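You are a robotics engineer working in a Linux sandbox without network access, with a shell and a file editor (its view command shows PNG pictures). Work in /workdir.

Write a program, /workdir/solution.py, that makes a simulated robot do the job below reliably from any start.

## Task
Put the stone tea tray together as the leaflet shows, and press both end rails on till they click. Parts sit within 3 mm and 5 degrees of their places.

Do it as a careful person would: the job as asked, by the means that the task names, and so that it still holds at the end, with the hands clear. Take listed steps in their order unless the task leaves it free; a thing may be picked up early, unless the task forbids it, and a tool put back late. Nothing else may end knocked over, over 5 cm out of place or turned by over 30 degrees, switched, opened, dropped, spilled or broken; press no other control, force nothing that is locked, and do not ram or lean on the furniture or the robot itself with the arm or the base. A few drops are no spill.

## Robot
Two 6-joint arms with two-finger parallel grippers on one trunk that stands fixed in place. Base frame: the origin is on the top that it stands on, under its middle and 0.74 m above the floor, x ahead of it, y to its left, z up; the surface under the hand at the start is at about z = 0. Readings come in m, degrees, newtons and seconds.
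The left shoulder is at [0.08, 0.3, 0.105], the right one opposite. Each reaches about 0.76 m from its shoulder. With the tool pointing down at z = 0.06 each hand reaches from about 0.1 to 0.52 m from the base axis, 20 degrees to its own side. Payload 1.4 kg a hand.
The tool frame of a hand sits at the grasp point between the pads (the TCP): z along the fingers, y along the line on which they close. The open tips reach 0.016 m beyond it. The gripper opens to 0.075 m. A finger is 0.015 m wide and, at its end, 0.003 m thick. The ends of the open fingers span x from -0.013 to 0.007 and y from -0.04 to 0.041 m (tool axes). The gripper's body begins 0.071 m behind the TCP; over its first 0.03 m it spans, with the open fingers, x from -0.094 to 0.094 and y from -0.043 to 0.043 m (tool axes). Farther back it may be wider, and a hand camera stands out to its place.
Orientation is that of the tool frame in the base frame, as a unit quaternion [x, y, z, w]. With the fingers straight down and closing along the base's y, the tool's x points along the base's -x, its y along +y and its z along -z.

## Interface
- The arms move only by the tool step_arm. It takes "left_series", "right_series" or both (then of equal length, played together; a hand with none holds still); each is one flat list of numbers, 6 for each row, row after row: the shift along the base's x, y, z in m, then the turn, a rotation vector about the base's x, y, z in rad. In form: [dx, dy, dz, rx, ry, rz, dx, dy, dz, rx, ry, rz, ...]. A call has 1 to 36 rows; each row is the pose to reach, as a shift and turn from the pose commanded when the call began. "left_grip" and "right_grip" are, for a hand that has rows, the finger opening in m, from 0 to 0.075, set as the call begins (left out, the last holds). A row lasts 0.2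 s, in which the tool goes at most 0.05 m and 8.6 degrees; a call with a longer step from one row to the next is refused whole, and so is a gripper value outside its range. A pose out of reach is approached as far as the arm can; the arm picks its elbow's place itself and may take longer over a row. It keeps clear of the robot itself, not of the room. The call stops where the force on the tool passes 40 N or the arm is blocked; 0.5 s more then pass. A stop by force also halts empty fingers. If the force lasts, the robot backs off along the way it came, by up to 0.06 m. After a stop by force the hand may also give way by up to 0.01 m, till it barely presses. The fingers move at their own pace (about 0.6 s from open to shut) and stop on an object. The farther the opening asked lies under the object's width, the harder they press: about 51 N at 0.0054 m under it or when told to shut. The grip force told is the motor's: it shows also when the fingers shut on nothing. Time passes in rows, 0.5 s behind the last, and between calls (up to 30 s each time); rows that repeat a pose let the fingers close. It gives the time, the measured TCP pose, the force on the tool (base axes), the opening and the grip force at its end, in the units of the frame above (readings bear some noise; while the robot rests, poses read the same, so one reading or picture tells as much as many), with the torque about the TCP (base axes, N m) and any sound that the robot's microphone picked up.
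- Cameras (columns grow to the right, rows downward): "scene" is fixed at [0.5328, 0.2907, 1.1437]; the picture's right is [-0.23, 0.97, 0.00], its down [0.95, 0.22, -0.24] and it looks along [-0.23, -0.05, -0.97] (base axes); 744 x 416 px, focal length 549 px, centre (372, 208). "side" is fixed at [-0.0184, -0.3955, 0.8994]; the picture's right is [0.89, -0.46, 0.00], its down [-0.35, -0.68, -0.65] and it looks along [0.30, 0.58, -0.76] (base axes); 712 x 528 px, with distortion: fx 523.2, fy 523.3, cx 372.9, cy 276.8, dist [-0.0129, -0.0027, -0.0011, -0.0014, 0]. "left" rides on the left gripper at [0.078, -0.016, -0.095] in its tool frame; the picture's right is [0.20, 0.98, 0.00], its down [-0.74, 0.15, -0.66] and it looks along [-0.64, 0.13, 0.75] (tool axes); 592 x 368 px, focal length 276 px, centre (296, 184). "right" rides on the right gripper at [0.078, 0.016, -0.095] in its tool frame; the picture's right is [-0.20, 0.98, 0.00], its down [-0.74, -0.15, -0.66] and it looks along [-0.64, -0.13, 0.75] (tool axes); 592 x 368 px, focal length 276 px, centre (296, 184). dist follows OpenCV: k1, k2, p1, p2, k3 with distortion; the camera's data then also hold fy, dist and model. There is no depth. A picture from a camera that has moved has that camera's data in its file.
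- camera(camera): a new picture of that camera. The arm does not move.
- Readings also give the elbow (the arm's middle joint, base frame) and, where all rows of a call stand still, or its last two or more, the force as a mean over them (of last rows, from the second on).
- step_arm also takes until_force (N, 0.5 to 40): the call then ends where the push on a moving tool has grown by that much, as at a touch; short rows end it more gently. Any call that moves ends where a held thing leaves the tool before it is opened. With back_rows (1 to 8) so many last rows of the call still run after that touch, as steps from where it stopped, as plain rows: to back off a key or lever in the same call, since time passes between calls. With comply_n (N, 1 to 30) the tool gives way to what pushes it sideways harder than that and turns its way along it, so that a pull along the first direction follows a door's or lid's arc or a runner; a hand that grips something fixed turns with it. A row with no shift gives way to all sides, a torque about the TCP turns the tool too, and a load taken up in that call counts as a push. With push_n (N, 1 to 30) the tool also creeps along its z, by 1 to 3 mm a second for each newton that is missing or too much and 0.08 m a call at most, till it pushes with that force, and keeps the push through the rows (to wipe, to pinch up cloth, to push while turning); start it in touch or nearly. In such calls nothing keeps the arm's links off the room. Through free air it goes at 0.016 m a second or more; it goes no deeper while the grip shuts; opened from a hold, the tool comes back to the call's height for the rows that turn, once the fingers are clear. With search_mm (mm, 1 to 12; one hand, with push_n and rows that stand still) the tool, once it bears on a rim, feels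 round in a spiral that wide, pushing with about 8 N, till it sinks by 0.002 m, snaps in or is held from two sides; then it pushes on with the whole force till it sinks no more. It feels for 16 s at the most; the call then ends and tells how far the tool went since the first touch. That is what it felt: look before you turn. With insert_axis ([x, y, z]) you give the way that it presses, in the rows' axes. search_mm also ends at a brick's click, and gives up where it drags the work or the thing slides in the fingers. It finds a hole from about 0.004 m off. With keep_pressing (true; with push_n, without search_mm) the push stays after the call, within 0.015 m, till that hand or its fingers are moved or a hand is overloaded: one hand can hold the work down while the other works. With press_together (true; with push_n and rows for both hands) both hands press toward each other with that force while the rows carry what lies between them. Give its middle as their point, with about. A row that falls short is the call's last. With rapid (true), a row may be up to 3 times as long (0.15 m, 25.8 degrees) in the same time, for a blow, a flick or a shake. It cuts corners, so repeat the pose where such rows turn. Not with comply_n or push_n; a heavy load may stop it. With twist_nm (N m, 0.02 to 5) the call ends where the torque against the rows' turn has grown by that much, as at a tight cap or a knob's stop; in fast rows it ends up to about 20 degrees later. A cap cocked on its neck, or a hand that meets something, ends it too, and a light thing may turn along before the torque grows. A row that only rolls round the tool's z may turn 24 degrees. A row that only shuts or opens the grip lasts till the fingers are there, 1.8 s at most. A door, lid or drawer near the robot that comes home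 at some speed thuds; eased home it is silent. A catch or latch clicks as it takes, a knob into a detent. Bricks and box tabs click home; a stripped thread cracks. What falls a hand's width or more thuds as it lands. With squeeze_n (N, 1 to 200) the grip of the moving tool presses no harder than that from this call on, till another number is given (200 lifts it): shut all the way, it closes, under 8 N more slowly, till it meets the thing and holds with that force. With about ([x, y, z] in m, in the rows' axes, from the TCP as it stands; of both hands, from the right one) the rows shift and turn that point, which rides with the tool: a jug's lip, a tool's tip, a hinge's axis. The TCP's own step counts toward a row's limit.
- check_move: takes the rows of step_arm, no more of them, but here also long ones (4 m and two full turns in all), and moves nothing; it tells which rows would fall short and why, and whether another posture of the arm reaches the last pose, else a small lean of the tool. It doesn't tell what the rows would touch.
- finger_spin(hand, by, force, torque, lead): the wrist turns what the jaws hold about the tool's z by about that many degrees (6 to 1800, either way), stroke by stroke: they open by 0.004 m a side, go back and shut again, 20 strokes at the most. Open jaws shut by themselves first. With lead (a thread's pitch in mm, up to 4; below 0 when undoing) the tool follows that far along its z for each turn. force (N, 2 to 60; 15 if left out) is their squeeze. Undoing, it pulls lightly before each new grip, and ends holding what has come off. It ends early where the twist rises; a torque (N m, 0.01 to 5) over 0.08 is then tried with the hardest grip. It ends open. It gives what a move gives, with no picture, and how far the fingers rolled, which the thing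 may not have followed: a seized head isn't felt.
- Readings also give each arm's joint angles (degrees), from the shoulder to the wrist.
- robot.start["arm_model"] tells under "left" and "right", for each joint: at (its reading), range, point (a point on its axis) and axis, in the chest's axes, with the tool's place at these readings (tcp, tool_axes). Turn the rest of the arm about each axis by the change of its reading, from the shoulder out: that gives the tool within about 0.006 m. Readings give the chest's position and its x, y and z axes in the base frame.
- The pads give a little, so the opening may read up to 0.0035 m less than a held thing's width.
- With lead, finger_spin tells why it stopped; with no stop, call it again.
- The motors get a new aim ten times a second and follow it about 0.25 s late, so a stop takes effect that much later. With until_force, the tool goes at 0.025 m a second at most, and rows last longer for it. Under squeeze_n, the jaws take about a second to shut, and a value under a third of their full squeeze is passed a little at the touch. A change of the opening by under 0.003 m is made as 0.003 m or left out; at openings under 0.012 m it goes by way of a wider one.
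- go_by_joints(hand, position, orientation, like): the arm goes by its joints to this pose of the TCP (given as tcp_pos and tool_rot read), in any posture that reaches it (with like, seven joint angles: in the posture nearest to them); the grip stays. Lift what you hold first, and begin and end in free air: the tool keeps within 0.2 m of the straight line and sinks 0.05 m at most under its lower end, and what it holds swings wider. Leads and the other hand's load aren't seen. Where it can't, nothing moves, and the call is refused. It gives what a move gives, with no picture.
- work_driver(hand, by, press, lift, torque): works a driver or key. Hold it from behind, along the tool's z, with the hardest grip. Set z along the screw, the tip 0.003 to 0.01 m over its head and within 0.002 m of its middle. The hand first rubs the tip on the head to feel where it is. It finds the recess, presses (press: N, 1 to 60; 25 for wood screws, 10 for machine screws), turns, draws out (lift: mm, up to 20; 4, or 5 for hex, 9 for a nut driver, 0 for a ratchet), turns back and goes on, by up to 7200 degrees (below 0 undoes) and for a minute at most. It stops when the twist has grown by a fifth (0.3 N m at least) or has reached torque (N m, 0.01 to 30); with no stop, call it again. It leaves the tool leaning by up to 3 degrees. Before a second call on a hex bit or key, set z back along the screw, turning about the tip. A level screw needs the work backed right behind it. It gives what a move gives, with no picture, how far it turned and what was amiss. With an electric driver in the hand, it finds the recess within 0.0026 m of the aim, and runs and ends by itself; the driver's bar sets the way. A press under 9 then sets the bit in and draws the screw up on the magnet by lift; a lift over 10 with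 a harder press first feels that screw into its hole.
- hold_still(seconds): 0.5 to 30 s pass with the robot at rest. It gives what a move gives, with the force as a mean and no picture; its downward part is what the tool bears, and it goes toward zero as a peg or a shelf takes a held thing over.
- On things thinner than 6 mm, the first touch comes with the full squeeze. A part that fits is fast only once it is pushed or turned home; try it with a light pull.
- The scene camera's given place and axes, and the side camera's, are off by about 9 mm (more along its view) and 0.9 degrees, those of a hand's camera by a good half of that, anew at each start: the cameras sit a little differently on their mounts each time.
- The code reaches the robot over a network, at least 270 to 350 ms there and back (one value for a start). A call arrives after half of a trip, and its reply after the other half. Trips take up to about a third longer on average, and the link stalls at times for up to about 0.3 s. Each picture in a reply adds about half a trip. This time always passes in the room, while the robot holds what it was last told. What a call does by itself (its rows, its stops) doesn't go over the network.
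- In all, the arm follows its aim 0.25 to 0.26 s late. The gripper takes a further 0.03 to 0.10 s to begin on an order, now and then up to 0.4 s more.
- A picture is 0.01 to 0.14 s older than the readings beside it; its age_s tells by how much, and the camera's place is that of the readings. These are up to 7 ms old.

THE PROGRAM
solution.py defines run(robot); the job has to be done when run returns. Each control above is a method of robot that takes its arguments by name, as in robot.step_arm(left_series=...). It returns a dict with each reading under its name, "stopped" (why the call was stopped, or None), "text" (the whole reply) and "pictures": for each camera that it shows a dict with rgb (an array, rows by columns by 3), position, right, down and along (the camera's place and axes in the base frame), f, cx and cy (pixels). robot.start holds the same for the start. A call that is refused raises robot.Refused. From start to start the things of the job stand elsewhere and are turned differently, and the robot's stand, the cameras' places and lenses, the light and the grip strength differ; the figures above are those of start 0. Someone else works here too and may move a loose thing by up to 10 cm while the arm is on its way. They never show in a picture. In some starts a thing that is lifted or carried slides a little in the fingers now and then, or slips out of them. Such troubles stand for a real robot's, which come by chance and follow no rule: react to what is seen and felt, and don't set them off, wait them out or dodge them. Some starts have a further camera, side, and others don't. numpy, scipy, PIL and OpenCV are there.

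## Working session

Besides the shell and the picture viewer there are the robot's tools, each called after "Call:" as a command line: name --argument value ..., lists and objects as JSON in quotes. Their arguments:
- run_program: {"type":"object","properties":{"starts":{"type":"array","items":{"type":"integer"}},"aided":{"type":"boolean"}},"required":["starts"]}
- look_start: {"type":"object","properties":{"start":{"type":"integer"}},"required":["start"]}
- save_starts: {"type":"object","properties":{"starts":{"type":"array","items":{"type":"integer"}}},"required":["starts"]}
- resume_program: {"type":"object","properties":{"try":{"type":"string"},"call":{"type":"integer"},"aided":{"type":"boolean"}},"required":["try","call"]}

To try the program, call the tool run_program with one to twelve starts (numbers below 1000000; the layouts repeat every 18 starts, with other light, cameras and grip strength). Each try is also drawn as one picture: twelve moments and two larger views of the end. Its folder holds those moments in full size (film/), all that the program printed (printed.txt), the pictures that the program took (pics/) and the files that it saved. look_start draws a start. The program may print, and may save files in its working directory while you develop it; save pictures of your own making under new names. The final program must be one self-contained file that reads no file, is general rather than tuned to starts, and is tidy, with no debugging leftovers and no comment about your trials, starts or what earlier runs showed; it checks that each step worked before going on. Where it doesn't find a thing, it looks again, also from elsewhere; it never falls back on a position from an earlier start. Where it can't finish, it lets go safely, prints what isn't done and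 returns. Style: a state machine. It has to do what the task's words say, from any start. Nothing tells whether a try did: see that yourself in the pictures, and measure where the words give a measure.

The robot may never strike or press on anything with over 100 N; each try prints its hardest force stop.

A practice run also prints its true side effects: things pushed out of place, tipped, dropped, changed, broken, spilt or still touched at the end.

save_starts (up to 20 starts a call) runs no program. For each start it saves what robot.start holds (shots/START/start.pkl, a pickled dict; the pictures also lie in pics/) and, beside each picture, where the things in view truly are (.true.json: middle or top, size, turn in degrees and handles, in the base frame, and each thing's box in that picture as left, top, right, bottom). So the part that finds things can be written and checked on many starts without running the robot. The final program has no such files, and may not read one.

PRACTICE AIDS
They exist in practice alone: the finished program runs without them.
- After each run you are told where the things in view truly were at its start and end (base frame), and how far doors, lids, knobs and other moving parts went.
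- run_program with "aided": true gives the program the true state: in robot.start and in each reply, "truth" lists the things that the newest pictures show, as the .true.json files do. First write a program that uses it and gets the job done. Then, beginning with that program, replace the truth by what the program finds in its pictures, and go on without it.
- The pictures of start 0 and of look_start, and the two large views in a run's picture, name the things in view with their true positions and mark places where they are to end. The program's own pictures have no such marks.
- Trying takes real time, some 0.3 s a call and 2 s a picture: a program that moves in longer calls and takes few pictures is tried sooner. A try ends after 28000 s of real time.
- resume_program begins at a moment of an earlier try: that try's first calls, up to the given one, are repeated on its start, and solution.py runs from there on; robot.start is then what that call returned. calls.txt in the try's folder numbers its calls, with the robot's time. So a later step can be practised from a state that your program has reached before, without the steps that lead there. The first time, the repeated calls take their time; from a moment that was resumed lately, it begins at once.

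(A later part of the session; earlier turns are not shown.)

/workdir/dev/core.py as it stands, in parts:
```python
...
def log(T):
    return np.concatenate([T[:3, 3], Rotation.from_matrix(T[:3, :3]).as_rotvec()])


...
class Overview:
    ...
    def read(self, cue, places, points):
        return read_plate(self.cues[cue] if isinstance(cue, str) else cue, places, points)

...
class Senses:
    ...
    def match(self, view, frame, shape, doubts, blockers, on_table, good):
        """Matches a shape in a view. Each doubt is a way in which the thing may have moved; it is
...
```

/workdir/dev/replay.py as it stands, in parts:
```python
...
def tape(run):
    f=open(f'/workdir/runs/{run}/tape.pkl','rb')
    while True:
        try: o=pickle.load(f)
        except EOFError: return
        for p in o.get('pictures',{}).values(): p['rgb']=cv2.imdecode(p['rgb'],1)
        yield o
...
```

Call:
run_program --starts '[100,101,102,103,104,105,106,107,108,109,110,111]' --aided true

```text
start 100: the program ran to its end; ended at 1186 s after 448 calls; force stops 0; side effects: none; picture: runs/033_start100/film.png
truly, at the start (base frame, m): stone tea tray middle [0.414, 0.157, 0.027], turned 86.0 degrees; drip pan middle [0.377, 0.429, 0.01], turned 4.0 degrees; notched bearer middle [0.383, 0.577, 0.01], turned 92.0 degrees; notched bearer middle [0.436, 0.685, 0.01], turned -42.0 degrees; pale slat middle [0.392, -0.061, 0.007], turned -4.0 degrees; dark slat middle [0.356, -0.137, 0.007], turned -4.0 degrees; pale slat middle [0.362, -0.016, 0.007], turned 4.0 degrees; pale slat middle [0.502, -0.32, 0.007], turned -167.0 degrees; pale slat middle [0.386, -0.098, 0.007], turned 0.0 degrees; dark slat middle [0.399, -0.177, 0.007], turned 2.0 degrees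; pale slat middle [0.348, -0.243, 0.007], turned -4.0 degrees; end rail middle [0.27, 0.202, 0.012], turned -179.0 degrees; end rail middle [0.166, 0.068, 0.015], turned -18.0 degrees; rail block middle [0.215, 0.295, 0.007], turned -90.0 degrees; tea tray leaflet middle [0.678, 0.113, 0.133], turned -94.0 degrees; rail block middle [0.166, 0.068, 0.007], turned -108.0 degrees
truly, at the end (base frame, m): stone tea tray middle [0.414, 0.157, 0.027], turned 86.0 degrees; drip pan middle [0.413, 0.156, 0.018], turned -93.0 degrees; notched bearer middle [0.418, 0.227, 0.04], turned 86.0 degrees; notched bearer middle [0.409, 0.088, 0.04], turned -93.0 degrees; pale slat middle [0.439, 0.157, 0.048], turned -93.0 degrees; dark slat middle [0.463, 0.155, 0.048], turned -93.0 degrees; pale slat middle [0.489, 0.153, 0.048], turned 87.0 degrees; pale slat middle [0.338, 0.163, 0.048], turned -93.0 degrees; pale slat middle [0.414, 0.158, 0.048], turned -93.0 degrees; dark slat middle [0.363, 0.161, 0.048], turned 87.0 degrees; pale slat middle [0.389, 0.16, 0.048], turned 87.0 degrees; end rail middle [0.421, 0.277, 0.055], turned -94.0 degrees; end rail middle [0.407, 0.037, 0.055], turned 87.0 degrees
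Setback: the bearer is not under the hand.
The tea tray is put together.

start 101: the program ran to its end; ended at 1260 s after 555 calls; force stops 0; side effects: none; picture: runs/033_start101/film.png
truly, at the start (base frame, m): stone tea tray middle [0.414, 0.16, 0.027], turned -91.0 degrees; drip pan middle [0.437, 0.476, 0.01], turned -89.0 degrees; notched bearer middle [0.358, 0.709, 0.01], turned 114.0 degrees; notched bearer middle [0.414, 0.633, 0.01], turned 90.0 degrees; pale slat middle [0.317, -0.031, 0.007], turned 14.0 degrees; dark slat middle [0.331, -0.313, 0.007], turned -2.0 degrees; pale slat middle [0.409, -0.18, 0.007], turned 0.0 degrees; pale slat middle [0.368, -0.271, 0.007], turned -3.0 degrees; pale slat middle [0.434, -0.122, 0.007], turned 1.0 degrees; dark slat middle [0.38, -0.39, 0.007], turned -12.0 degrees; pale slat middle [0.377, -0.223, 0.007], turned 5.0 degrees; end rail middle [0.203, 0.357, 0.015], turned 14.0 degrees; end rail middle [0.151, 0.105, 0.015], turned -10.0 degrees; rail block middle [0.203, 0.357, 0.007], turned -76.0 degrees; tea tray leaflet middle [0.643, 0.171, 0.133], turned -92.0 degrees; rail block middle [0.151, 0.105, 0.007], turned -100.0 degrees
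truly, at the end (base frame, m): stone tea tray middle [0.414, 0.16, 0.027], turned -91.0 degrees; drip pan middle [0.414, 0.158, 0.018], turned 89.0 degrees; notched bearer middle [0.413, 0.09, 0.04], turned 89.0 degrees; notched bearer middle [0.415, 0.23, 0.04], turned 89.0 degrees; pale slat middle [0.489, 0.158, 0.048], turned -91.0 degrees; dark slat middle [0.463, 0.16, 0.048], turned 89.0 degrees; pale slat middle [0.414, 0.161, 0.048], turned 89.0 degrees; pale slat middle [0.339, 0.16, 0.048], turned 89.0 degrees; pale slat middle [0.439, 0.16, 0.048], turned 89.0 degrees; dark slat middle [0.364, 0.161, 0.048], turned 89.0 degrees; pale slat middle [0.388, 0.161, 0.048], turned 89.0 degrees; end rail middle [0.416, 0.28, 0.055], turned -91.0 degrees; end rail middle [0.412, 0.04, 0.055], turned 89.0 degrees
The tea tray is put together.

start 102: the program ran to its end; ended at 1435 s after 635 calls; force stops 0; side effects: none; picture: runs/033_start102/film.png
truly, at the start (base frame, m): stone tea tray middle [0.432, 0.169, 0.027], turned -84.0 degrees; drip pan middle [0.411, 0.433, 0.01], turned 0.0 degrees; notched bearer middle [0.502, 0.568, 0.01], turned 87.0 degrees; notched bearer middle [0.47, 0.66, 0.01], turned -51.0 degrees; pale slat middle [0.418, -0.054, 0.007], turned 6.0 degrees; dark slat middle [0.445, -0.131, 0.007], turned 1.0 degrees; pale slat middle [0.385, -0.003, 0.007], turned 2.0 degrees; pale slat middle [0.248, -0.251, 0.007], turned 3.0 degrees; pale slat middle [0.386, -0.098, 0.007], turned 0.0 degrees; dark slat middle [0.287, -0.173, 0.007], turned 4.0 degrees; pale slat middle [0.256, -0.348, 0.007], turned 17.0 degrees; end rail middle [0.245, 0.279, 0.015], turned -1.0 degrees; end rail middle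 [0.158, 0.261, 0.012], turned 3.0 degrees; rail block middle [0.245, 0.279, 0.007], turned -91.0 degrees; tea tray leaflet middle [0.696, 0.262, 0.133], turned -90.0 degrees; rail block middle [0.215, 0.045, 0.007], turned -90.0 degrees
truly, at the end (base frame, m): stone tea tray middle [0.432, 0.169, 0.027], turned -84.0 degrees; drip pan middle [0.432, 0.168, 0.018], turned -84.0 degrees; notched bearer middle [0.439, 0.099, 0.04], turned 96.0 degrees; notched bearer middle [0.424, 0.239, 0.04], turned -84.0 degrees; pale slat middle [0.407, 0.167, 0.048], turned -84.0 degrees; dark slat middle [0.481, 0.175, 0.048], turned 96.0 degrees; pale slat middle [0.357, 0.161, 0.048], turned -84.0 degrees; pale slat middle [0.456, 0.173, 0.048], turned -84.0 degrees; pale slat middle [0.432, 0.17, 0.048], turned -84.0 degrees; dark slat middle [0.382, 0.165, 0.048], turned 96.0 degrees; pale slat middle [0.507, 0.176, 0.048], turned -84.0 degrees; end rail middle [0.419, 0.288, 0.055], turned 96.0 degrees; end rail middle [0.445, 0.05, 0.055], turned -84.0 degrees
Setback: the left arm was stopped: stopped in row 7 (left hand): the held thing left the tool; the commanded pose is now the measured one.
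Setback: the dark slat is not under the hand.
Setback: the left arm has no clear way.
The tea tray is put together.

start 103: the program ran to its end; ended at 1318 s after 532 calls; force stops 0; side effects: none; picture: runs/033_start103/film.png
truly, at the start (base frame, m): stone tea tray middle [0.411, 0.151, 0.027], turned -88.0 degrees; drip pan middle [0.42, 0.417, 0.01], turned -2.0 degrees; notched bearer middle [0.442, 0.555, 0.01], turned -82.0 degrees; notched bearer middle [0.218, 0.638, 0.01], turned 74.0 degrees; pale slat middle [0.357, -0.052, 0.007], turned -6.0 degrees; dark slat middle [0.391, -0.139, 0.007], turned -2.0 degrees; pale slat middle [0.37, -0.01, 0.007], turned 0.0 degrees; pale slat middle [0.259, -0.313, 0.007], turned -19.0 degrees; pale slat middle [0.398, -0.094, 0.007], turned 0.0 degrees; dark slat middle [0.407, -0.184, 0.007], turned -6.0 degrees; pale slat middle [0.282, -0.235, 0.007], turned -4.0 degrees; end rail middle [0.228, 0.308, 0.015], turned 5.0 degrees; end rail middle [0.153, 0.058, 0.015], turned -26.0 degrees; rail block middle [0.228, 0.308, 0.007], turned -85.0 degrees; tea tray leaflet middle [0.682, 0.298, 0.133], turned -85.0 degrees; rail block middle [0.153, 0.058, 0.007], turned -116.0 degrees
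truly, at the end (base frame, m): stone tea tray middle [0.458, 0.173, 0.027], turned -87.0 degrees; drip pan middle [0.457, 0.173, 0.018], turned -87.0 degrees; notched bearer middle [0.454, 0.243, 0.04], turned -87.0 degrees; notched bearer middle [0.461, 0.102, 0.04], turned 93.0 degrees; pale slat middle [0.432, 0.171, 0.048], turned -87.0 degrees; dark slat middle [0.407, 0.17, 0.048], turned 93.0 degrees; pale slat middle [0.383, 0.17, 0.048], turned -87.0 degrees; pale slat middle [0.533, 0.176, 0.048], turned -87.0 degrees; pale slat middle [0.457, 0.173, 0.048], turned -87.0 degrees; dark slat middle [0.508, 0.175, 0.048], turned -87.0 degrees; pale slat middle [0.482, 0.173, 0.048], turned 93.0 degrees; end rail middle [0.463, 0.053, 0.055], turned 93.0 degrees; end rail middle [0.452, 0.293, 0.055], turned 93.0 degrees
Setback: the right hand's camera doesn't find the tray.
Setback: the dark slat stays 6 mm above its seat.
The tea tray is put together.

start 104: the program ran to its end; ended at 1530 s after 598 calls; force stops 0; side effects: none; picture: runs/033_start104/film.png
truly, at the start (base frame, m): stone tea tray middle [0.363, 0.148, 0.027], turned 177.0 degrees; drip pan middle [0.369, 0.374, 0.01], turned 2.0 degrees; notched bearer middle [0.369, 0.507, 0.01], turned 85.0 degrees; notched bearer middle [0.308, 0.614, 0.01], turned -45.0 degrees; pale slat middle [0.357, -0.11, 0.007], turned 1.0 degrees; dark slat middle [0.394, -0.195, 0.007], turned 5.0 degrees; pale slat middle [0.377, -0.021, 0.007], turned -3.0 degrees; pale slat middle [0.399, -0.384, 0.007], turned 173.0 degrees; pale slat middle [0.336, -0.148, 0.007], turned 0.0 degrees; dark slat middle [0.406, -0.24, 0.007], turned 0.0 degrees; pale slat middle [0.359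, -0.285, 0.007], turned -3.0 degrees; end rail middle [0.163, 0.284, 0.015], turned -13.0 degrees; end rail middle [0.131, -0.033, 0.015], turned 15.0 degrees; tea tray leaflet middle [0.643, 0.105, 0.133], turned -94.0 degrees; rail block middle [0.131, -0.033, 0.007], turned -75.0 degrees; yellow tea caddy middle [0.32, -0.72, 0.017], turned -90.0 degrees
truly, at the end (base frame, m): stone tea tray middle [0.363, 0.148, 0.027], turned 177.0 degrees; drip pan middle [0.363, 0.148, 0.018], turned -3.0 degrees; notched bearer middle [0.433, 0.145, 0.04], turned -2.0 degrees; notched bearer middle [0.292, 0.151, 0.04], turned 178.0 degrees; pale slat middle [0.361, 0.123, 0.048], turned 177.0 degrees; dark slat middle [0.36, 0.098, 0.048], turned 178.0 degrees; pale slat middle [0.359, 0.073, 0.048], turned -2.0 degrees; pale slat middle [0.365, 0.223, 0.048], turned -2.0 degrees; pale slat middle [0.363, 0.148, 0.048], turned 178.0 degrees; dark slat middle [0.364, 0.198, 0.048], turned 178.0 degrees; pale slat middle [0.363, 0.173, 0.048], turned 178.0 degrees; end rail middle [0.482, 0.142, 0.055], turned -3.0 degrees; end rail middle [0.243, 0.153, 0.055], turned -3.0 degrees
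Setback: the drip pan lies 3 mm off its seat.
Setback: the drip pan lies 2 mm off its seat.
Setback: the bearer stays 14 mm above its seat.
Setback: the pale slat is not under the hand.
Setback: the end rail stays 13 mm above its seat.
Setback: the end rail stays 13 mm above its seat.
The tea tray is put together.

start 105: the program ran to its end; ended at 1251 s after 521 calls; force stops 0; side effects: none; picture: runs/033_start105/film.png
truly, at the start (base frame, m): stone tea tray middle [0.366, 0.164, 0.027], turned -92.0 degrees; drip pan middle [0.426, 0.473, 0.01], turned 177.0 degrees; notched bearer middle [0.238, 0.542, 0.01], turned 10.0 degrees; notched bearer middle [0.366, 0.677, 0.01], turned -43.0 degrees; pale slat middle [0.475, -0.055, 0.007], turned -4.0 degrees; dark slat middle [0.366, -0.146, 0.007], turned -2.0 degrees; pale slat middle [0.383, -0.009, 0.007], turned 2.0 degrees; pale slat middle [0.348, -0.322, 0.007], turned -45.0 degrees; pale slat middle [0.39, -0.099, 0.007], turned 3.0 degrees; dark slat middle [0.432, -0.189, 0.007], turned 1.0 degrees; pale slat middle [0.147, -0.192, 0.007], turned -90.0 degrees; end rail middle [0.202, 0.29, 0.015], turned 0.0 degrees; end rail middle [0.152, 0.054, 0.015], turned -32.0 degrees; rail block middle [0.202, 0.29, 0.007], turned -90.0 degrees; tea tray leaflet middle [0.664, 0.213, 0.133], turned -90.0 degrees; rail block middle [0.152, 0.054, 0.007], turned -122.0 degrees
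truly, at the end (base frame, m): stone tea tray middle [0.366, 0.164, 0.027], turned -92.0 degrees; drip pan middle [0.366, 0.162, 0.018], turned 88.0 degrees; notched bearer middle [0.368, 0.234, 0.04], turned -92.0 degrees; notched bearer middle [0.363, 0.094, 0.04], turned -92.0 degrees; pale slat middle [0.341, 0.165, 0.048], turned 88.0 degrees; dark slat middle [0.416, 0.162, 0.048], turned 88.0 degrees; pale slat middle [0.441, 0.161, 0.048], turned -92.0 degrees; pale slat middle [0.291, 0.167, 0.048], turned 88.0 degrees; pale slat middle [0.366, 0.163, 0.048], turned -92.0 degrees; dark slat middle [0.316, 0.166, 0.048], turned 88.0 degrees; pale slat middle [0.391, 0.164, 0.048], turned -92.0 degrees; end rail middle [0.37, 0.284, 0.055], turned 88.0 degrees; end rail middle [0.362, 0.044, 0.055], turned 88.0 degrees
Setback: the pale slat stays 6 mm above its seat.
The tea tray is put together.

start 106: the program ran to its end; ended at 1297 s after 604 calls; force stops 0; side effects: none; picture: runs/033_start106/film.png
truly, at the start (base frame, m): stone tea tray middle [0.398, 0.242, 0.027], turned -92.0 degrees; drip pan middle [0.38, 0.49, 0.01], turned 0.0 degrees; notched bearer middle [0.356, 0.613, 0.01], turned -92.0 degrees; notched bearer middle [0.497, 0.696, 0.01], turned 100.0 degrees; pale slat middle [0.389, -0.002, 0.007], turned -2.0 degrees; dark slat middle [0.389, -0.094, 0.007], turned 2.0 degrees; pale slat middle [0.382, 0.062, 0.007], turned 1.0 degrees; pale slat middle [0.409, -0.233, 0.007], turned 3.0 degrees; pale slat middle [0.304, -0.051, 0.007], turned 1.0 degrees; dark slat middle [0.297, -0.319, 0.007], turned -8.0 degrees; pale slat middle [0.468, -0.184, 0.007], turned -7.0 degrees; end rail middle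 [0.186, 0.317, 0.015], turned 12.0 degrees; end rail middle [0.127, 0.089, 0.012], turned -166.0 degrees; rail block middle [0.186, 0.317, 0.007], turned -78.0 degrees; tea tray leaflet middle [0.657, 0.211, 0.133], turned -91.0 degrees; rail block middle [0.215, 0.095, 0.007], turned -90.0 degrees
truly, at the end (base frame, m): stone tea tray middle [0.398, 0.242, 0.027], turned -92.0 degrees; drip pan middle [0.398, 0.242, 0.018], turned -92.0 degrees; notched bearer middle [0.4, 0.312, 0.04], turned -92.0 degrees; notched bearer middle [0.396, 0.172, 0.04], turned 88.0 degrees; pale slat middle [0.398, 0.243, 0.048], turned -92.0 degrees; dark slat middle [0.448, 0.24, 0.048], turned -92.0 degrees; pale slat middle [0.473, 0.24, 0.048], turned -92.0 degrees; pale slat middle [0.323, 0.245, 0.048], turned 88.0 degrees; pale slat middle [0.423, 0.241, 0.048], turned -92.0 degrees; dark slat middle [0.348, 0.243, 0.048], turned 88.0 degrees; pale slat middle [0.373, 0.243, 0.048], turned 88.0 degrees; end rail middle [0.402, 0.362, 0.055], turned -92.0 degrees; end rail middle [0.394, 0.122, 0.055], turned -92.0 degrees
Setback: the bearer stays 26 mm above its seat.
Setback: the bearer stays 26 mm above its seat.
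Setback: the bearer stays 28 mm above its seat.
Setback: the bearer doesn't go in with this grasp.
The tea tray is put together.

start 107: the program ran to its end; ended at 1359 s after 544 calls; force stops 0; side effects: none; picture: runs/033_start107/film.png
truly, at the start (base frame, m): stone tea tray middle [0.365, 0.226, 0.027], turned 68.0 degrees; drip pan middle [0.37, 0.494, 0.01], turned 0.0 degrees; notched bearer middle [0.323, 0.61, 0.01], turned -96.0 degrees; notched bearer middle [0.38, 0.728, 0.01], turned -146.0 degrees; pale slat middle [0.263, -0.021, 0.007], turned -5.0 degrees; dark slat middle [0.319, -0.095, 0.007], turned -5.0 degrees; pale slat middle [0.328, 0.023, 0.007], turned 0.0 degrees; pale slat middle [0.244, -0.246, 0.007], turned -6.0 degrees; pale slat middle [0.244, -0.324, 0.007], turned -14.0 degrees; dark slat middle [0.332, -0.143, 0.007], turned 2.0 degrees; pale slat middle [0.417, -0.203, 0.007], turned 0.0 degrees; end rail middle [0.164, 0.368, 0.015], turned -10.0 degrees; end rail middle [0.158, 0.127, 0.015], turned -4.0 degrees; tea tray leaflet middle [0.633, 0.251, 0.133], turned -88.0 degrees; rail block middle [0.164, 0.368, 0.007], turned -100.0 degrees; rail block middle [0.158, 0.127, 0.007], turned -94.0 degrees
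truly, at the end (base frame, m): stone tea tray middle [0.365, 0.226, 0.027], turned 68.0 degrees; drip pan middle [0.365, 0.226, 0.018], turned 68.0 degrees; notched bearer middle [0.391, 0.291, 0.04], turned -112.0 degrees; notched bearer middle [0.339, 0.161, 0.04], turned -112.0 degrees; pale slat middle [0.435, 0.197, 0.048], turned 68.0 degrees; dark slat middle [0.412, 0.207, 0.048], turned 68.0 degrees; pale slat middle [0.388, 0.217, 0.048], turned 68.0 degrees; pale slat middle [0.365, 0.225, 0.048], turned -112.0 degrees; pale slat middle [0.295, 0.254, 0.048], turned -112.0 degrees; dark slat middle [0.319, 0.244, 0.048], turned -112.0 degrees; pale slat middle [0.342, 0.234, 0.048], turned -112.0 degrees; end rail middle [0.41, 0.337, 0.055], turned -112.0 degrees; end rail middle [0.32, 0.115, 0.055], turned 68.0 degrees
Setback: the left arm was stopped: stopped in row 7 (left hand): the held thing left the tool; the commanded pose is now the measured one.
Setback: the drip pan lies 2 mm off its seat.
Setback: the drip pan lies 2 mm off its seat.
Setback: the bearer stays 26 mm above its seat.
The tea tray is put together.

start 108: the program ran to its end; ended at 1139 s after 419 calls; force stops 0; side effects: none; picture: runs/033_start108/film.png
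truly, at the start (base frame, m): stone tea tray middle [0.372, 0.24, 0.027], turned -85.0 degrees; drip pan middle [0.33, 0.49, 0.01], turned 0.0 degrees; notched bearer middle [0.257, 0.62, 0.01], turned -90.0 degrees; notched bearer middle [0.407, 0.662, 0.01], turned -95.0 degrees; pale slat middle [0.371, -0.013, 0.007], turned -3.0 degrees; dark slat middle [0.249, -0.105, 0.007], turned 0.0 degrees; pale slat middle [0.342, 0.047, 0.007], turned -6.0 degrees; pale slat middle [0.44, -0.252, 0.007], turned 16.0 degrees; pale slat middle [0.311, -0.068, 0.007], turned 1.0 degrees; dark slat middle [0.339, -0.146, 0.007], turned 2.0 degrees; pale slat middle [0.336, -0.18, 0.007], turned 0.0 degrees; end rail middle [0.155, 0.388, 0.015], turned -6.0 degrees; end rail middle [0.141, 0.084, 0.015], turned 14.0 degrees; tea tray leaflet middle [0.615, 0.241, 0.133], turned -94.0 degrees; rail block middle [0.155, 0.388, 0.007], turned -96.0 degrees; rail block middle [0.141, 0.084, 0.007], turned -76.0 degrees
truly, at the end (base frame, m): stone tea tray middle [0.372, 0.24, 0.027], turned -85.0 degrees; drip pan middle [0.372, 0.24, 0.018], turned -85.0 degrees; notched bearer middle [0.378, 0.17, 0.04], turned -85.0 degrees; notched bearer middle [0.365, 0.31, 0.04], turned -85.0 degrees; pale slat middle [0.347, 0.239, 0.048], turned -85.0 degrees; dark slat middle [0.322, 0.235, 0.048], turned -85.0 degrees; pale slat middle [0.297, 0.233, 0.048], turned -85.0 degrees; pale slat middle [0.446, 0.247, 0.048], turned 95.0 degrees; pale slat middle [0.372, 0.24, 0.048], turned -84.0 degrees; dark slat middle [0.421, 0.245, 0.048], turned 95.0 degrees; pale slat middle [0.396, 0.242, 0.048], turned 95.0 degrees; end rail middle [0.383, 0.121, 0.055], turned -85.0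 degrees; end rail middle [0.361, 0.36, 0.055], turned 95.0 degrees; rail block middle [0.155, 0.388, 0.007], turned -96.0 degrees
Setback: the pale slat is not under the hand.
The tea tray is put together.

start 109: the program ran to its end; ended at 1132 s after 443 calls; force stops 0; side effects: none; picture: runs/033_start109/film.png
truly, at the start (base frame, m): stone tea tray middle [0.433, 0.239, 0.027], turned -92.0 degrees; drip pan middle [0.372, 0.479, 0.01], turned -1.0 degrees; notched bearer middle [0.347, 0.608, 0.01], turned -84.0 degrees; notched bearer middle [0.295, 0.726, 0.01], turned 136.0 degrees; pale slat middle [0.3, -0.004, 0.007], turned 5.0 degrees; dark slat middle [0.409, -0.107, 0.007], turned 171.0 degrees; pale slat middle [0.37, 0.046, 0.007], turned 0.0 degrees; pale slat middle [0.353, -0.216, 0.007], turned 2.0 degrees; pale slat middle [0.386, -0.048, 0.007], turned 0.0 degrees; dark slat middle [0.288, -0.305, 0.007], turned 160.0 degrees; pale slat middle [0.403, -0.157, 0.007], turned 0.0 degrees; end rail middle [0.126, 0.444, 0.012], turned -175.0 degrees; end rail middle [0.239, 0.168, 0.015], turned -29.0 degrees; rail block middle [0.215, 0.345, 0.007], turned -90.0 degrees; rail block middle [0.239, 0.168, 0.007], turned -119.0 degrees; tea tray leaflet middle [0.675, 0.178, 0.133], turned -94.0 degrees
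truly, at the end (base frame, m): stone tea tray middle [0.433, 0.239, 0.027], turned -92.0 degrees; drip pan middle [0.433, 0.238, 0.018], turned -92.0 degrees; notched bearer middle [0.435, 0.309, 0.04], turned -92.0 degrees; notched bearer middle [0.431, 0.168, 0.04], turned 88.0 degrees; pale slat middle [0.508, 0.237, 0.048], turned 88.0 degrees; dark slat middle [0.483, 0.236, 0.048], turned -92.0 degrees; pale slat middle [0.458, 0.237, 0.048], turned -92.0 degrees; pale slat middle [0.358, 0.242, 0.048], turned 88.0 degrees; pale slat middle [0.433, 0.239, 0.048], turned -92.0 degrees; dark slat middle [0.383, 0.24, 0.048], turned -92.0 degrees; pale slat middle [0.408, 0.24, 0.048], turned 88.0 degrees; end rail middle [0.437, 0.359, 0.055], turned 88.0 degrees; end rail middle [0.43, 0.119, 0.055], turned 88.0 degrees
Setback: the bearer stays 25 mm above its seat.
The tea tray is put together.

start 110: the program ran to its end; ended at 1175 s after 438 calls; force stops 0; side effects: none; picture: runs/033_start110/film.png
truly, at the start (base frame, m): stone tea tray middle [0.389, 0.217, 0.027], turned -97.0 degrees; drip pan middle [0.336, 0.488, 0.01], turned 4.0 degrees; notched bearer middle [0.332, 0.621, 0.01], turned -95.0 degrees; notched bearer middle [0.44, 0.713, 0.01], turned -53.0 degrees; pale slat middle [0.315, -0.002, 0.007], turned -3.0 degrees; dark slat middle [0.346, -0.086, 0.007], turned -1.0 degrees; pale slat middle [0.311, 0.041, 0.007], turned -3.0 degrees; pale slat middle [0.265, -0.204, 0.007], turned -2.0 degrees; pale slat middle [0.336, -0.048, 0.007], turned 0.0 degrees; dark slat middle [0.303, -0.287, 0.007], turned 174.0 degrees; pale slat middle [0.4, -0.149, 0.007], turned -10.0 degrees; end rail middle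 [0.14, 0.384, 0.015], turned -2.0 degrees; end rail middle [0.15, 0.044, 0.015], turned -5.0 degrees; tea tray leaflet middle [0.643, 0.259, 0.133], turned -92.0 degrees; rail block middle [0.14, 0.384, 0.007], turned -92.0 degrees; yellow tea caddy middle [0.32, -0.62, 0.017], turned -90.0 degrees
truly, at the end (base frame, m): stone tea tray middle [0.389, 0.217, 0.027], turned -97.0 degrees; drip pan middle [0.388, 0.216, 0.018], turned -97.0 degrees; notched bearer middle [0.397, 0.286, 0.04], turned -97.0 degrees; notched bearer middle [0.379, 0.147, 0.04], turned -97.0 degrees; pale slat middle [0.413, 0.213, 0.048], turned -97.0 degrees; dark slat middle [0.438, 0.211, 0.048], turned -97.0 degrees; pale slat middle [0.463, 0.207, 0.048], turned -97.0 degrees; pale slat middle [0.363, 0.221, 0.048], turned 83.0 degrees; pale slat middle [0.389, 0.218, 0.048], turned -97.0 degrees; dark slat middle [0.338, 0.223, 0.048], turned -97.0 degrees; pale slat middle [0.314, 0.227, 0.048], turned 83.0 degrees; end rail middle [0.404, 0.336, 0.055], turned -97.0 degrees; end rail middle [0.373, 0.098, 0.055], turned 83.0 degrees; rail block middle [0.14, 0.384, 0.007], turned -92.0 degrees
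The tea tray is put together.

start 111: the program ran to its end; ended at 1420 s after 836 calls; force stops 0; side effects: none; picture: runs/033_start111/film.png
truly, at the start (base frame, m): stone tea tray middle [0.432, 0.174, 0.027], turned -94.0 degrees; drip pan middle [0.388, 0.435, 0.01], turned 2.0 degrees; notched bearer middle [0.209, 0.561, 0.01], turned -98.0 degrees; notched bearer middle [0.432, 0.625, 0.01], turned -112.0 degrees; pale slat middle [0.363, -0.054, 0.007], turned -3.0 degrees; dark slat middle [0.433, -0.142, 0.007], turned -1.0 degrees; pale slat middle [0.383, -0.016, 0.007], turned 0.0 degrees; pale slat middle [0.262, -0.337, 0.007], turned 173.0 degrees; pale slat middle [0.364, -0.1, 0.007], turned 3.0 degrees; dark slat middle [0.346, -0.18, 0.007], turned 0.0 degrees; pale slat middle [0.453, -0.226, 0.007], turned -8.0 degrees; end rail middle [0.217, 0.326, 0.015], turned -8.0 degrees; end rail middle [0.147, 0.074, 0.012], turned 9.0 degrees; rail block middle [0.217, 0.326, 0.007], turned -98.0 degrees; tea tray leaflet middle [0.672, 0.267, 0.133], turned -90.0 degrees; rail block middle [0.215, 0.045, 0.007], turned -90.0 degrees
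truly, at the end (base frame, m): stone tea tray middle [0.432, 0.174, 0.027], turned -94.0 degrees; drip pan middle [0.432, 0.173, 0.018], turned -94.0 degrees; notched bearer middle [0.436, 0.244, 0.04], turned -94.0 degrees; notched bearer middle [0.428, 0.104, 0.04], turned -94.0 degrees; pale slat middle [0.457, 0.173, 0.048], turned -93.0 degrees; dark slat middle [0.382, 0.177, 0.048], turned -93.0 degrees; pale slat middle [0.507, 0.169, 0.048], turned -93.0 degrees; pale slat middle [0.357, 0.178, 0.048], turned -93.0 degrees; pale slat middle [0.432, 0.174, 0.048], turned -93.0 degrees; dark slat middle [0.482, 0.171, 0.048], turned 87.0 degrees; pale slat middle [0.407, 0.177, 0.048], turned -93.0 degrees; end rail middle [0.44, 0.294, 0.055], turned -94.0 degrees; end rail middle [0.425, 0.054, 0.055], turned 86.0 degrees
Setback: the bearer is not under the hand.
The tea tray is put together.
```

```bash
cd /workdir; cp -r src /tmp/src_033; grep -n "stone tray" runs/033_start103/log.txt | head -16 | cut -c1-170; grep -E "^[0-9]+ [0-9]+ [A-Z_]+$|SETBACK" runs/033_start103/log.txt | head -12 | tr '\n' ';'; echo; for s in 100 101 102 103 104 105 106 107 108 109 110 111; do echo "== $s"; awk '/CENTRE/{p=1} p&&/plan bearer/{exit} p' runs/033_start$s/log.txt | grep -E " off |INSPECT|CENTRE" | sed -E 's/ +/ /g; s/ends z.*//; s/^[0-9]+ [0-9]+ //' | tr '\n' ' '; echo; done
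```

```text
2:7 22     stone tray OK q0.94/0.9/389 [-2.4  1.6  1.6  1.1  0.1  0. ] true-est [-3.5  2.8  1.   0.2]
6:10 35     stone tray OK q0.91/1.0/203 [ 1.5  9.5  8.6  2.6 -1.   0.5] true-est [-0.5  7.8  1.   0.1]
7:12 43     stone tray OK q0.96/1.0/228 [ 1.2  0.   0.1  0.1 -0.2 -0. ] true-est [-0.4  7.7  1.   0.2]
8:15 56     stone tray OK q0.93/0.9/136 [ 1.5  0.2  1.4  0.  -0.3 -0.1] true-est [-0.2  6.8  1.   0.3]
9:17 62     stone tray OK q0.90/0.9/252 [-0.2  0.1 -0.4 -0.1  0.   0.2] true-est [-0.2  7.1  1.   0.2]
10:19 68     stone tray OK q0.94/0.9/264 [-0.1 -0.   0.   0.1 -0.   0. ] true-est [-0.6  7.6  1.   0.2]
11:21 73     stone tray OK q0.95/0.9/266 [-0.4  0.2  0.1 -0.1 -0.   0.1] true-est [-0.   7.5  1.   0.2]
12:23 77     stone tray OK q0.93/0.9/289 [ 0.   0.5  0.3  0.1  0.  -0. ] true-est [-0.1  7.5  1.   0.1]
15:28 100     stone tray OK q0.86/0.9/148 [-2.1 15.1  4.7  2.6 -1.1  0.7] true-est [ 2.4  6.5  1.  -0. ]
16:30 105     stone tray OK q0.88/0.9/324 [-1.4 -2.4  1.6 -0.3 -0.1 -0.2] true-est [ 4.5  5.5  1.  -0.3]
17:32 109     stone tray OK q0.90/0.8/275 [ 1.3  1.4  0.5 -0.2  0.  -0.2] true-est [ 4.8  6.   1.  -0.2]
18:34 115     stone tray FAIL q0.40/0.4/226 [ 0. -0.  0.  0. -0. -0.] true-est [-15.4  53.8   1.    0.8]
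19:36 120     stone tray FAIL q0.24/0.2/256 [ 0.  0. -0.  0.  0. -0.] true-est [-15.3  53.8   1.    0.8]
20:38 124     stone tray FAIL q0.27/0.3/256 [-0.  0. -0. -0. -0.  0.] true-est [-15.3  53.8   1.    0.8]
24:41 136     stone tray OK q0.11/0.2/389 q0.29/0.4/389 q0.94/0.9/389 [-20.1  47.7   0.1  -0.   -0.    0.9] true-est [ 5.   5.8  1.  -0.1]
28:44 148     stone tray OK q0.83/0.8/132 [-1.2 -0.4  0.5  0.   0.1  0.1] true-est [ 4.7  5.5  1.  -0. ]
0 0 TAKE_STOCK;7 22 CHOOSE;7 22 CALIBRATE;23 77 CHOOSE;23 77 CALIBRATE;38 124 SETBACK the right hand's camera doesn't find the tray;38 124 RECOVER;38 124 TAKE_STOCK;41 136 CHOOSE;41 136 CALIBRATE;56 173 CHOOSE;56 173 EXAMINE;
== 100
CENTRE off [-0.8 0.1 -0.2]  INSPECT off [-0.9 -1. 0.1]  
== 101
CENTRE off [-0.1 -0.2 -0.2]  INSPECT off [-0.2 -1.3 0.2]  
== 102
CENTRE off [-1.1 0.5 -0.1]  off [-0.1 -0.1 -0. ]  INSPECT off [ 0.2 -0.8 0.1]  
== 103
CENTRE off [-0.6 -0.8 -0.3]  off [-0.8 -1. -0.2]  off [-1.2 -0.9 -0.3]  off [-0.7 -0.6 -0.3]  INSPECT off [-1. -0.3 0.2]  
== 104
CENTRE off [-0. 0.7 0.6]  INSPECT off [2.6 0. 0.4]  SETBACK the drip pan lies 3 mm off its seat plan drip pan left cost 0.0 lean 0 off 0 roll 0 at [359. 148. 8.] CENTRE off [0.9 0.7 0.5]  off [1.1 0.7 0.4]  off [0.1 0.1 0.4]  INSPECT off [ 2.3 -0.6 0.4]  SETBACK the drip pan lies 2 mm off its seat plan drip pan left cost 0.0 lean 0 off 0 roll 0 at [358. 148. 8.] CENTRE off [1.1 0.9 0.5]  off [ 2.2 -0.1 0.5]  off [0. 0.4 0.4]  INSPECT off [ 1.4 -0.5 0.3]  
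== 105
CENTRE off [ 0.4 -1.1 0.1]  off [-0.3 -0.5 0.1]  INSPECT off [-0.4 -2. 0.2]  
== 106
CENTRE off [ 1.3 -0.2 0.4]  off [ 0.1 -0.2 0.4]  INSPECT off [ 0.1 -0.7 0.3]  
== 107
CENTRE off [ 0.1 -0.1 0.4]  INSPECT off [1.7 1.9 0.3]  SETBACK the drip pan lies 2 mm off its seat plan drip pan left cost 0.5 lean 0 off 0 roll 0 at [364. 227. 9.] CENTRE off [0.6 1.2 0.6]  off [-0.6 0.9 0.6]  off [-0.5 0.6 0.6]  INSPECT off [0.8 2. 0.3]  SETBACK the drip pan lies 2 mm off its seat plan drip pan left cost 0.5 lean 0 off 0 roll 0 at [363. 227. 9.] CENTRE off [-0.7 1.6 0.5]  off [-1.2 1.2 0.5]  off [-0.7 -0. 0.5]  INSPECT off [0.5 0.8 0.2]  
== 108
CENTRE off [-0.1 0.5 -0.2]  INSPECT off [-0.1 -0.3 0.2]  
== 109
CENTRE off [ 0.1 0.1 -0.2]  INSPECT off [-0.1 -1.3 0.1]  
== 110
CENTRE off [ 0. -0.9 0.2]  INSPECT off [-0.1 -1.8 0.2]  
== 111
CENTRE off [ 0.6 -0.8 -0.2]  off [-1.5 -0.4 -0.2]  off [-1.1 -0.4 -0.2]  off [-0.2 -0.5 -0.1]  INSPECT off [-0.7 -1.4 0.4]  
```

```bash
cd /workdir; n=$(grep -m1 "SETBACK the bearer stays" runs/033_start106/log.txt | cut -d' ' -f1); dev/show 033_start106 $((n-22)) $((n+22)) 150 | grep -v "glide" | sed -E 's/ +/ /g'
```

```text
114 315 height 0.8 force [-0.4, 0.5, 3.9]
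117 320 EXAMINE
119 325 bearer FAIL q0.81/0.8/254 q0.81/0.7/254 [-0. 0. -0. -0. 0. 0.] true-est [ 4.4 -5.2 1.2 -0.7]
119 325 stone tray OK q0.95/0.9/40 [ 0.6 0.2 -0.5 0. -0. 0. ] true-est [-3.4 -3.8 1.5 -0.9]
121 331 stone tray OK q0.83/0.8/94 q0.83/0.8/95 q0.83/0.8/95 [ 0.9 -1.9 1.5 -0.3 -0.1 -0. ] true-est [-3.8 -3.4 1.5 -0.8]
123 336 stone tray FAIL none none none [ 0. -0. -0. 0. 0. -0.] true-est [-3.8 -3.4 1.5 -0.8]
123 336 recognise 0 9.34 [314. 448. 0. 1. -0. -0.] 6s true-est [ 6. -3.5 1.1 -0.6]
123 336 PLAN_MOVE
123 336 APPROACH
123 336 plan bearer left cost 0.1 lean 0 off 38 roll 0 at [314. 448. 0.]
125 349 bearer OK q0.87/0.8/246 [ 0.7 1.2 0.6 0.4 -0.1 0.2] true-est [ 5.5 -4.3 0.7 -0.8]
127 352 bearer OK q0.67/0.7/208 q0.68/0.7/208 [-0. -0.2 -0.2 -0.1 0.1 -0.2] true-est [ 5.5 -4.2 0.8 -0.7]
127 352 GRASP
129 356 ALIGN
131 361 bearer OK q0.77/0.8/91 [-0.1 0.1 -0.1 -0.1 0. 0.2] true-est [ 3.8 -3.6 1.4 -1. ]
131 361 stone tray OK q0.88/0.9/208 [-0.1 1.3 0.1 0.1 0. 0.2] true-est [-3.5 -3.7 1.5 -0.8]
133 364 bearer OK q0.79/0.8/91 [-0. 0. 0. 0. 0. 0.] true-est [ 3.7 -3.2 3.1 -0.7] TILT 1
133 364 stone tray OK q0.92/0.9/198 [ 0.2 0.4 0. 0.1 -0. -0. ] true-est [-3.5 -3.7 1.5 -0.8]
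133 364 INSERT
134 370 stroke (17, 28, -2.5) h 25.7 STUCK
134 370 height 25.7 force [1.3, -0.3, 3.6]
136 373 SETBACK the bearer stays 26 mm above its seat
136 373 ALIGN
138 376 bearer OK q0.66/0.6/90 q0.72/0.7/89 q0.77/0.8/91 [-0.7 0. -0.1 0. 1.7 -0. ] true-est [ 3.9 -3.8 4.6 -0.9] TILT 2
138 376 stone tray OK q0.92/0.9/214 [-0.1 0.7 -0.4 0.1 0. 0.1] true-est [-3.5 -3.9 1.5 -0.8]
140 379 bearer OK q0.76/0.7/90 [-0. 0. 0. -0. 0. 0.] true-est [ 3.9 -3.6 1.7 -0.7]
140 379 stone tray OK q0.91/0.9/191 [-0.2 0.1 -0.1 0. -0. -0.1] true-est [-3.4 -3.9 1.5 -0.8]
140 379 INSERT
141 384 stroke (17, 28, -2.5) h 26.4 STUCK
141 384 height 26.4 force [1.6, 0.0, 4.2]
143 388 SETBACK the bearer stays 26 mm above its seat
143 388 ALIGN
145 390 bearer OK q0.60/0.5/92 q0.71/0.7/88 q0.68/0.7/89 q0.69/0.7/89 [-0. 0. -0.9 0.1 1.4 -0. ] true-est [ 3.3 -3.6 3.9 -0.9] TILT 2
145 390 stone tray OK q0.92/0.9/209 [-0.2 -0. -0.2 0. 0. 0. ] true-est [-3.4 -3.8 1.5 -0.8]
147 393 bearer OK q0.74/0.7/89 q0.76/0.8/89 q0.77/0.8/89 q0.76/0.8/89 [ 0. -0. 0. -0. 0. 0.] true-est [ 2.7 -4.2 2.3 -0.9] TILT 1
147 393 stone tray OK q0.93/0.9/193 [ 0.3 -0.2 -0.1 -0. -0. 0.1] true-est [-3.4 -3.8 1.5 -0.8]
147 393 INSERT
148 399 stroke (17, 28, -2.5) h 27.6 STUCK
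148 399 height 27.6 force [0.0, 0.4, 4.0]
150 402 SETBACK the bearer stays 28 mm above its seat
150 402 ALIGN
150 402 SETBACK the bearer doesn't go in with this grasp
150 402 PUT_DOWN
150 402 SET_ASIDE
152 408 bearer OK q0.68/0.7/87 q0.64/0.7/89 q0.66/0.7/87 q0.66/0.7/87 [-0.1 -0. -0.2 -0. 0.3 -0. ] true-est [ 6.3 -4.6 1.5 -0.8] TILT 1
153 411 height 1.0 force [1.1, 0.6, 3.2]
156 416 EXAMINE
158 420 bearer FAIL q0.79/0.7/254 q0.79/0.7/254 [-0. 0. 0. -0. -0. 0.] true-est [ 6.2 -5.1 1.2 -0.9]
158 420 stone tray OK q0.93/0.9/42 [ 0.2 0.6 -0.3 0. -0. -0. ] true-est [-3.5 -4.1 1.5 -0.9]
```

```bash
cd /workdir; cat > dev/stuck.py <<'EOF'
import pickle, sys, numpy as np, glob, re
def load(run):
    f=open(f'runs/{run}/tape.pkl','rb'); out=[]
    try:
        while True:
            o=pickle.load(f)
            if 'refused' not in o: o.pop('pictures',None); out.append(o)
    except EOFError: return out
for d in sorted(glob.glob('runs/'+sys.argv[1])):
    run=d.split('/')[1]; L=open(d+'/log.txt').read().split('\n'); T=None
    for l in L:
        m=re.match(r'(\d+) \d+ +stroke \((17, 28), -2.5\) h ([\d.]+) ?(STUCK)?',l)
        if m:
            T=T or load(run); n=int(m[1]); row=[]
            for k in (n-1,n):
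                tr=T[k].get('truth') or []
                tray=[t for t in tr if t['name']=='stone tea tray']; b=[t for t in tr if 'bearer' in t['name']]
                if not tray or not b: row.append('-'); continue
                tray=tray[0]; b=max(b,key=lambda t:t['centre'][2]); a=np.radians(tray['yaw']); R=np.array([[np.cos(a),np.sin(a)],[-np.sin(a),np.cos(a)]])
                p=R@(np.array(b['centre'][:2])-tray['centre'][:2])*1e3
                row.append('x %.1f y %.1f z %.0f yaw %d tilt %d'%(abs(p[0])-70,p[1],b['centre'][2]*1e3-39.5,(b['yaw']-tray['yaw']+90)%180-90,b['tilt']))
            hand=[h for h in ('left','right') if h+'_series' in T[n]['call'][1]][0]
            print(run[-3:],n,m[3],m[4] or '     ',' | '.join(row),np.round(T[n][hand+'_joint angles']).astype(int)[[0,1,3,4,5,6]])
EOF
python3 dev/stuck.py '033*'
```

```text
100 94 20.4       x 1.1 y 1.0 z 32 yaw 1 tilt 0 | x 0.2 y -0.1 z 24 yaw 1 tilt 3 [12 21 91 66 92 10]
100 120 20.0       x -1.7 y 1.2 z 32 yaw 0 tilt 0 | x 0.1 y -0.9 z 22 yaw 0 tilt 3 [ 36  17  97  51 101  32]
101 86 18.4       x 0.0 y -0.2 z 32 yaw 0 tilt 1 | x 0.0 y -0.2 z 20 yaw 0 tilt 2 [13 17 98 60 92  7]
101 110 19.4       x -1.0 y 0.2 z 32 yaw 0 tilt 0 | x 1.0 y 1.2 z 22 yaw 0 tilt 3 [35 21 90 56 97 29]
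102 113 18.6       x -0.5 y 0.7 z 32 yaw 0 tilt 1 | x -0.5 y 0.7 z 22 yaw 0 tilt 3 [29 29 80 63 95 34]
102 140 19.4       x 0.6 y -1.6 z 32 yaw 0 tilt 1 | x -0.6 y 0.3 z 22 yaw 0 tilt 3 [ 12   7 109  46  95  16]
103 113 15.9       x 0.0 y -1.7 z 30 yaw 0 tilt 2 | x 0.0 y -1.7 z 18 yaw 0 tilt 1 [27 36 68 70 92 30]
103 134 17.8       x 0.1 y -0.3 z 32 yaw 0 tilt 0 | x -0.9 y -0.4 z 20 yaw 0 tilt 3 [ 9 25 86 64 90 12]
104 132 21.4       x -2.0 y -1.6 z 32 yaw 1 tilt 1 | x 0.2 y 1.3 z 24 yaw 0 tilt 3 [ 23  27  83  66  87 -68]
104 160 20.1       x 0.2 y -2.3 z 30 yaw 1 tilt 7 | x 1.2 y -1.3 z 20 yaw 1 tilt 3 [ 33  -1 117  60  87 -58]
104 170 21.6       x 1.2 y -2.3 z 30 yaw 1 tilt 3 | x 0.1 y 0.7 z 24 yaw 1 tilt 1 [ 30  -4 119  57  82 -61]
105 83 19.9       x -1.0 y -0.4 z 32 yaw 0 tilt 1 | x -0.9 y 0.6 z 22 yaw 0 tilt 3 [ 13   9 107  61  91  10]
105 108 20.4       x -0.9 y -0.6 z 32 yaw 0 tilt 1 | x 1.0 y 1.5 z 24 yaw 0 tilt 3 [ 37  14 100  57  96  34]
106 87 19.7       x 1.0 y -1.5 z 30 yaw 0 tilt 0 | x 0.1 y 0.6 z 22 yaw 0 tilt 3 [ -3  12 103  59  88  -4]
106 134 25.7 STUCK x -2.0 y 0.4 z 30 yaw 0 tilt 1 | x -3.0 y 1.3 z 28 yaw 0 tilt 2 [21 16 97 61 89 20]
106 141 26.4 STUCK x -0.9 y -0.6 z 30 yaw 0 tilt 0 | x -2.0 y 2.4 z 28 yaw 0 tilt 2 [21 14 99 59 90 20]
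106 148 27.6 STUCK x -0.9 y -0.6 z 28 yaw 0 tilt 1 | x -2.0 y 2.4 z 30 yaw 0 tilt 3 [ 21  13 100  58  90  20]
106 175 18.9       x -0.9 y -0.6 z 32 yaw 0 tilt 1 | x -0.0 y 1.4 z 22 yaw 0 tilt 3 [20 17 98 60 88 19]
107 147 25.7 STUCK x 0.6 y 1.5 z 30 yaw 0 tilt 1 | x -2.2 y 0.4 z 28 yaw 0 tilt 2 [  2  11 103  62  90 -21]
107 154 20.2       x -0.7 y 2.1 z 30 yaw 0 tilt 1 | x 0.4 y -0.7 z 22 yaw 0 tilt 2 [  2  12 104  60  91 -21]
107 180 20.2       x -0.9 y 0.1 z 30 yaw 0 tilt 1 | x 0.0 y -0.2 z 22 yaw 0 tilt 3 [27 17 98 71 91  4]
108 83 19.5       x -0.8 y -1.0 z 32 yaw 0 tilt 0 | x -0.6 y 2.0 z 22 yaw 0 tilt 3 [ 24  14 100  61  93  28]
108 106 20.9       x 0.4 y -1.9 z 30 yaw 0 tilt 1 | x 0.3 y 0.1 z 24 yaw 0 tilt 3 [ -1  -2 118  51  92   3]
109 80 20.8       x -0.0 y -1.4 z 28 yaw 0 tilt 4 | x -1.0 y -0.4 z 22 yaw 0 tilt 0 [-2 22 90 65 89 -2]
109 101 25.2 STUCK x 0.1 y -1.6 z 30 yaw 0 tilt 1 | x -2.0 y 1.4 z 26 yaw 0 tilt 1 [21 15 97 54 94 20]
109 108 20.5       x -0.9 y -1.6 z 30 yaw 0 tilt 2 | x 1.0 y 0.5 z 20 yaw 0 tilt 1 [21 15 99 52 94 20]
110 93 20.0       x -0.5 y -0.5 z 30 yaw 0 tilt 1 | x -0.3 y 1.5 z 22 yaw -1 tilt 3 [  2  13 102  60  88  -8]
110 118 19.5       x -0.2 y -2.5 z 30 yaw -1 tilt 1 | x 0.6 y -0.4 z 22 yaw 0 tilt 3 [ 28   2 115  44  94  18]
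111 90 18.5       x 1.1 y -1.0 z 32 yaw 1 tilt 0 | x 0.2 y 1.1 z 22 yaw 0 tilt 3 [ 8 26 86 67 89  4]
111 124 18.4       x -1.7 y -1.2 z 30 yaw 1 tilt 1 | x -0.9 y 0.8 z 20 yaw 1 tilt 3 [30 18 95 52 96 26]
```

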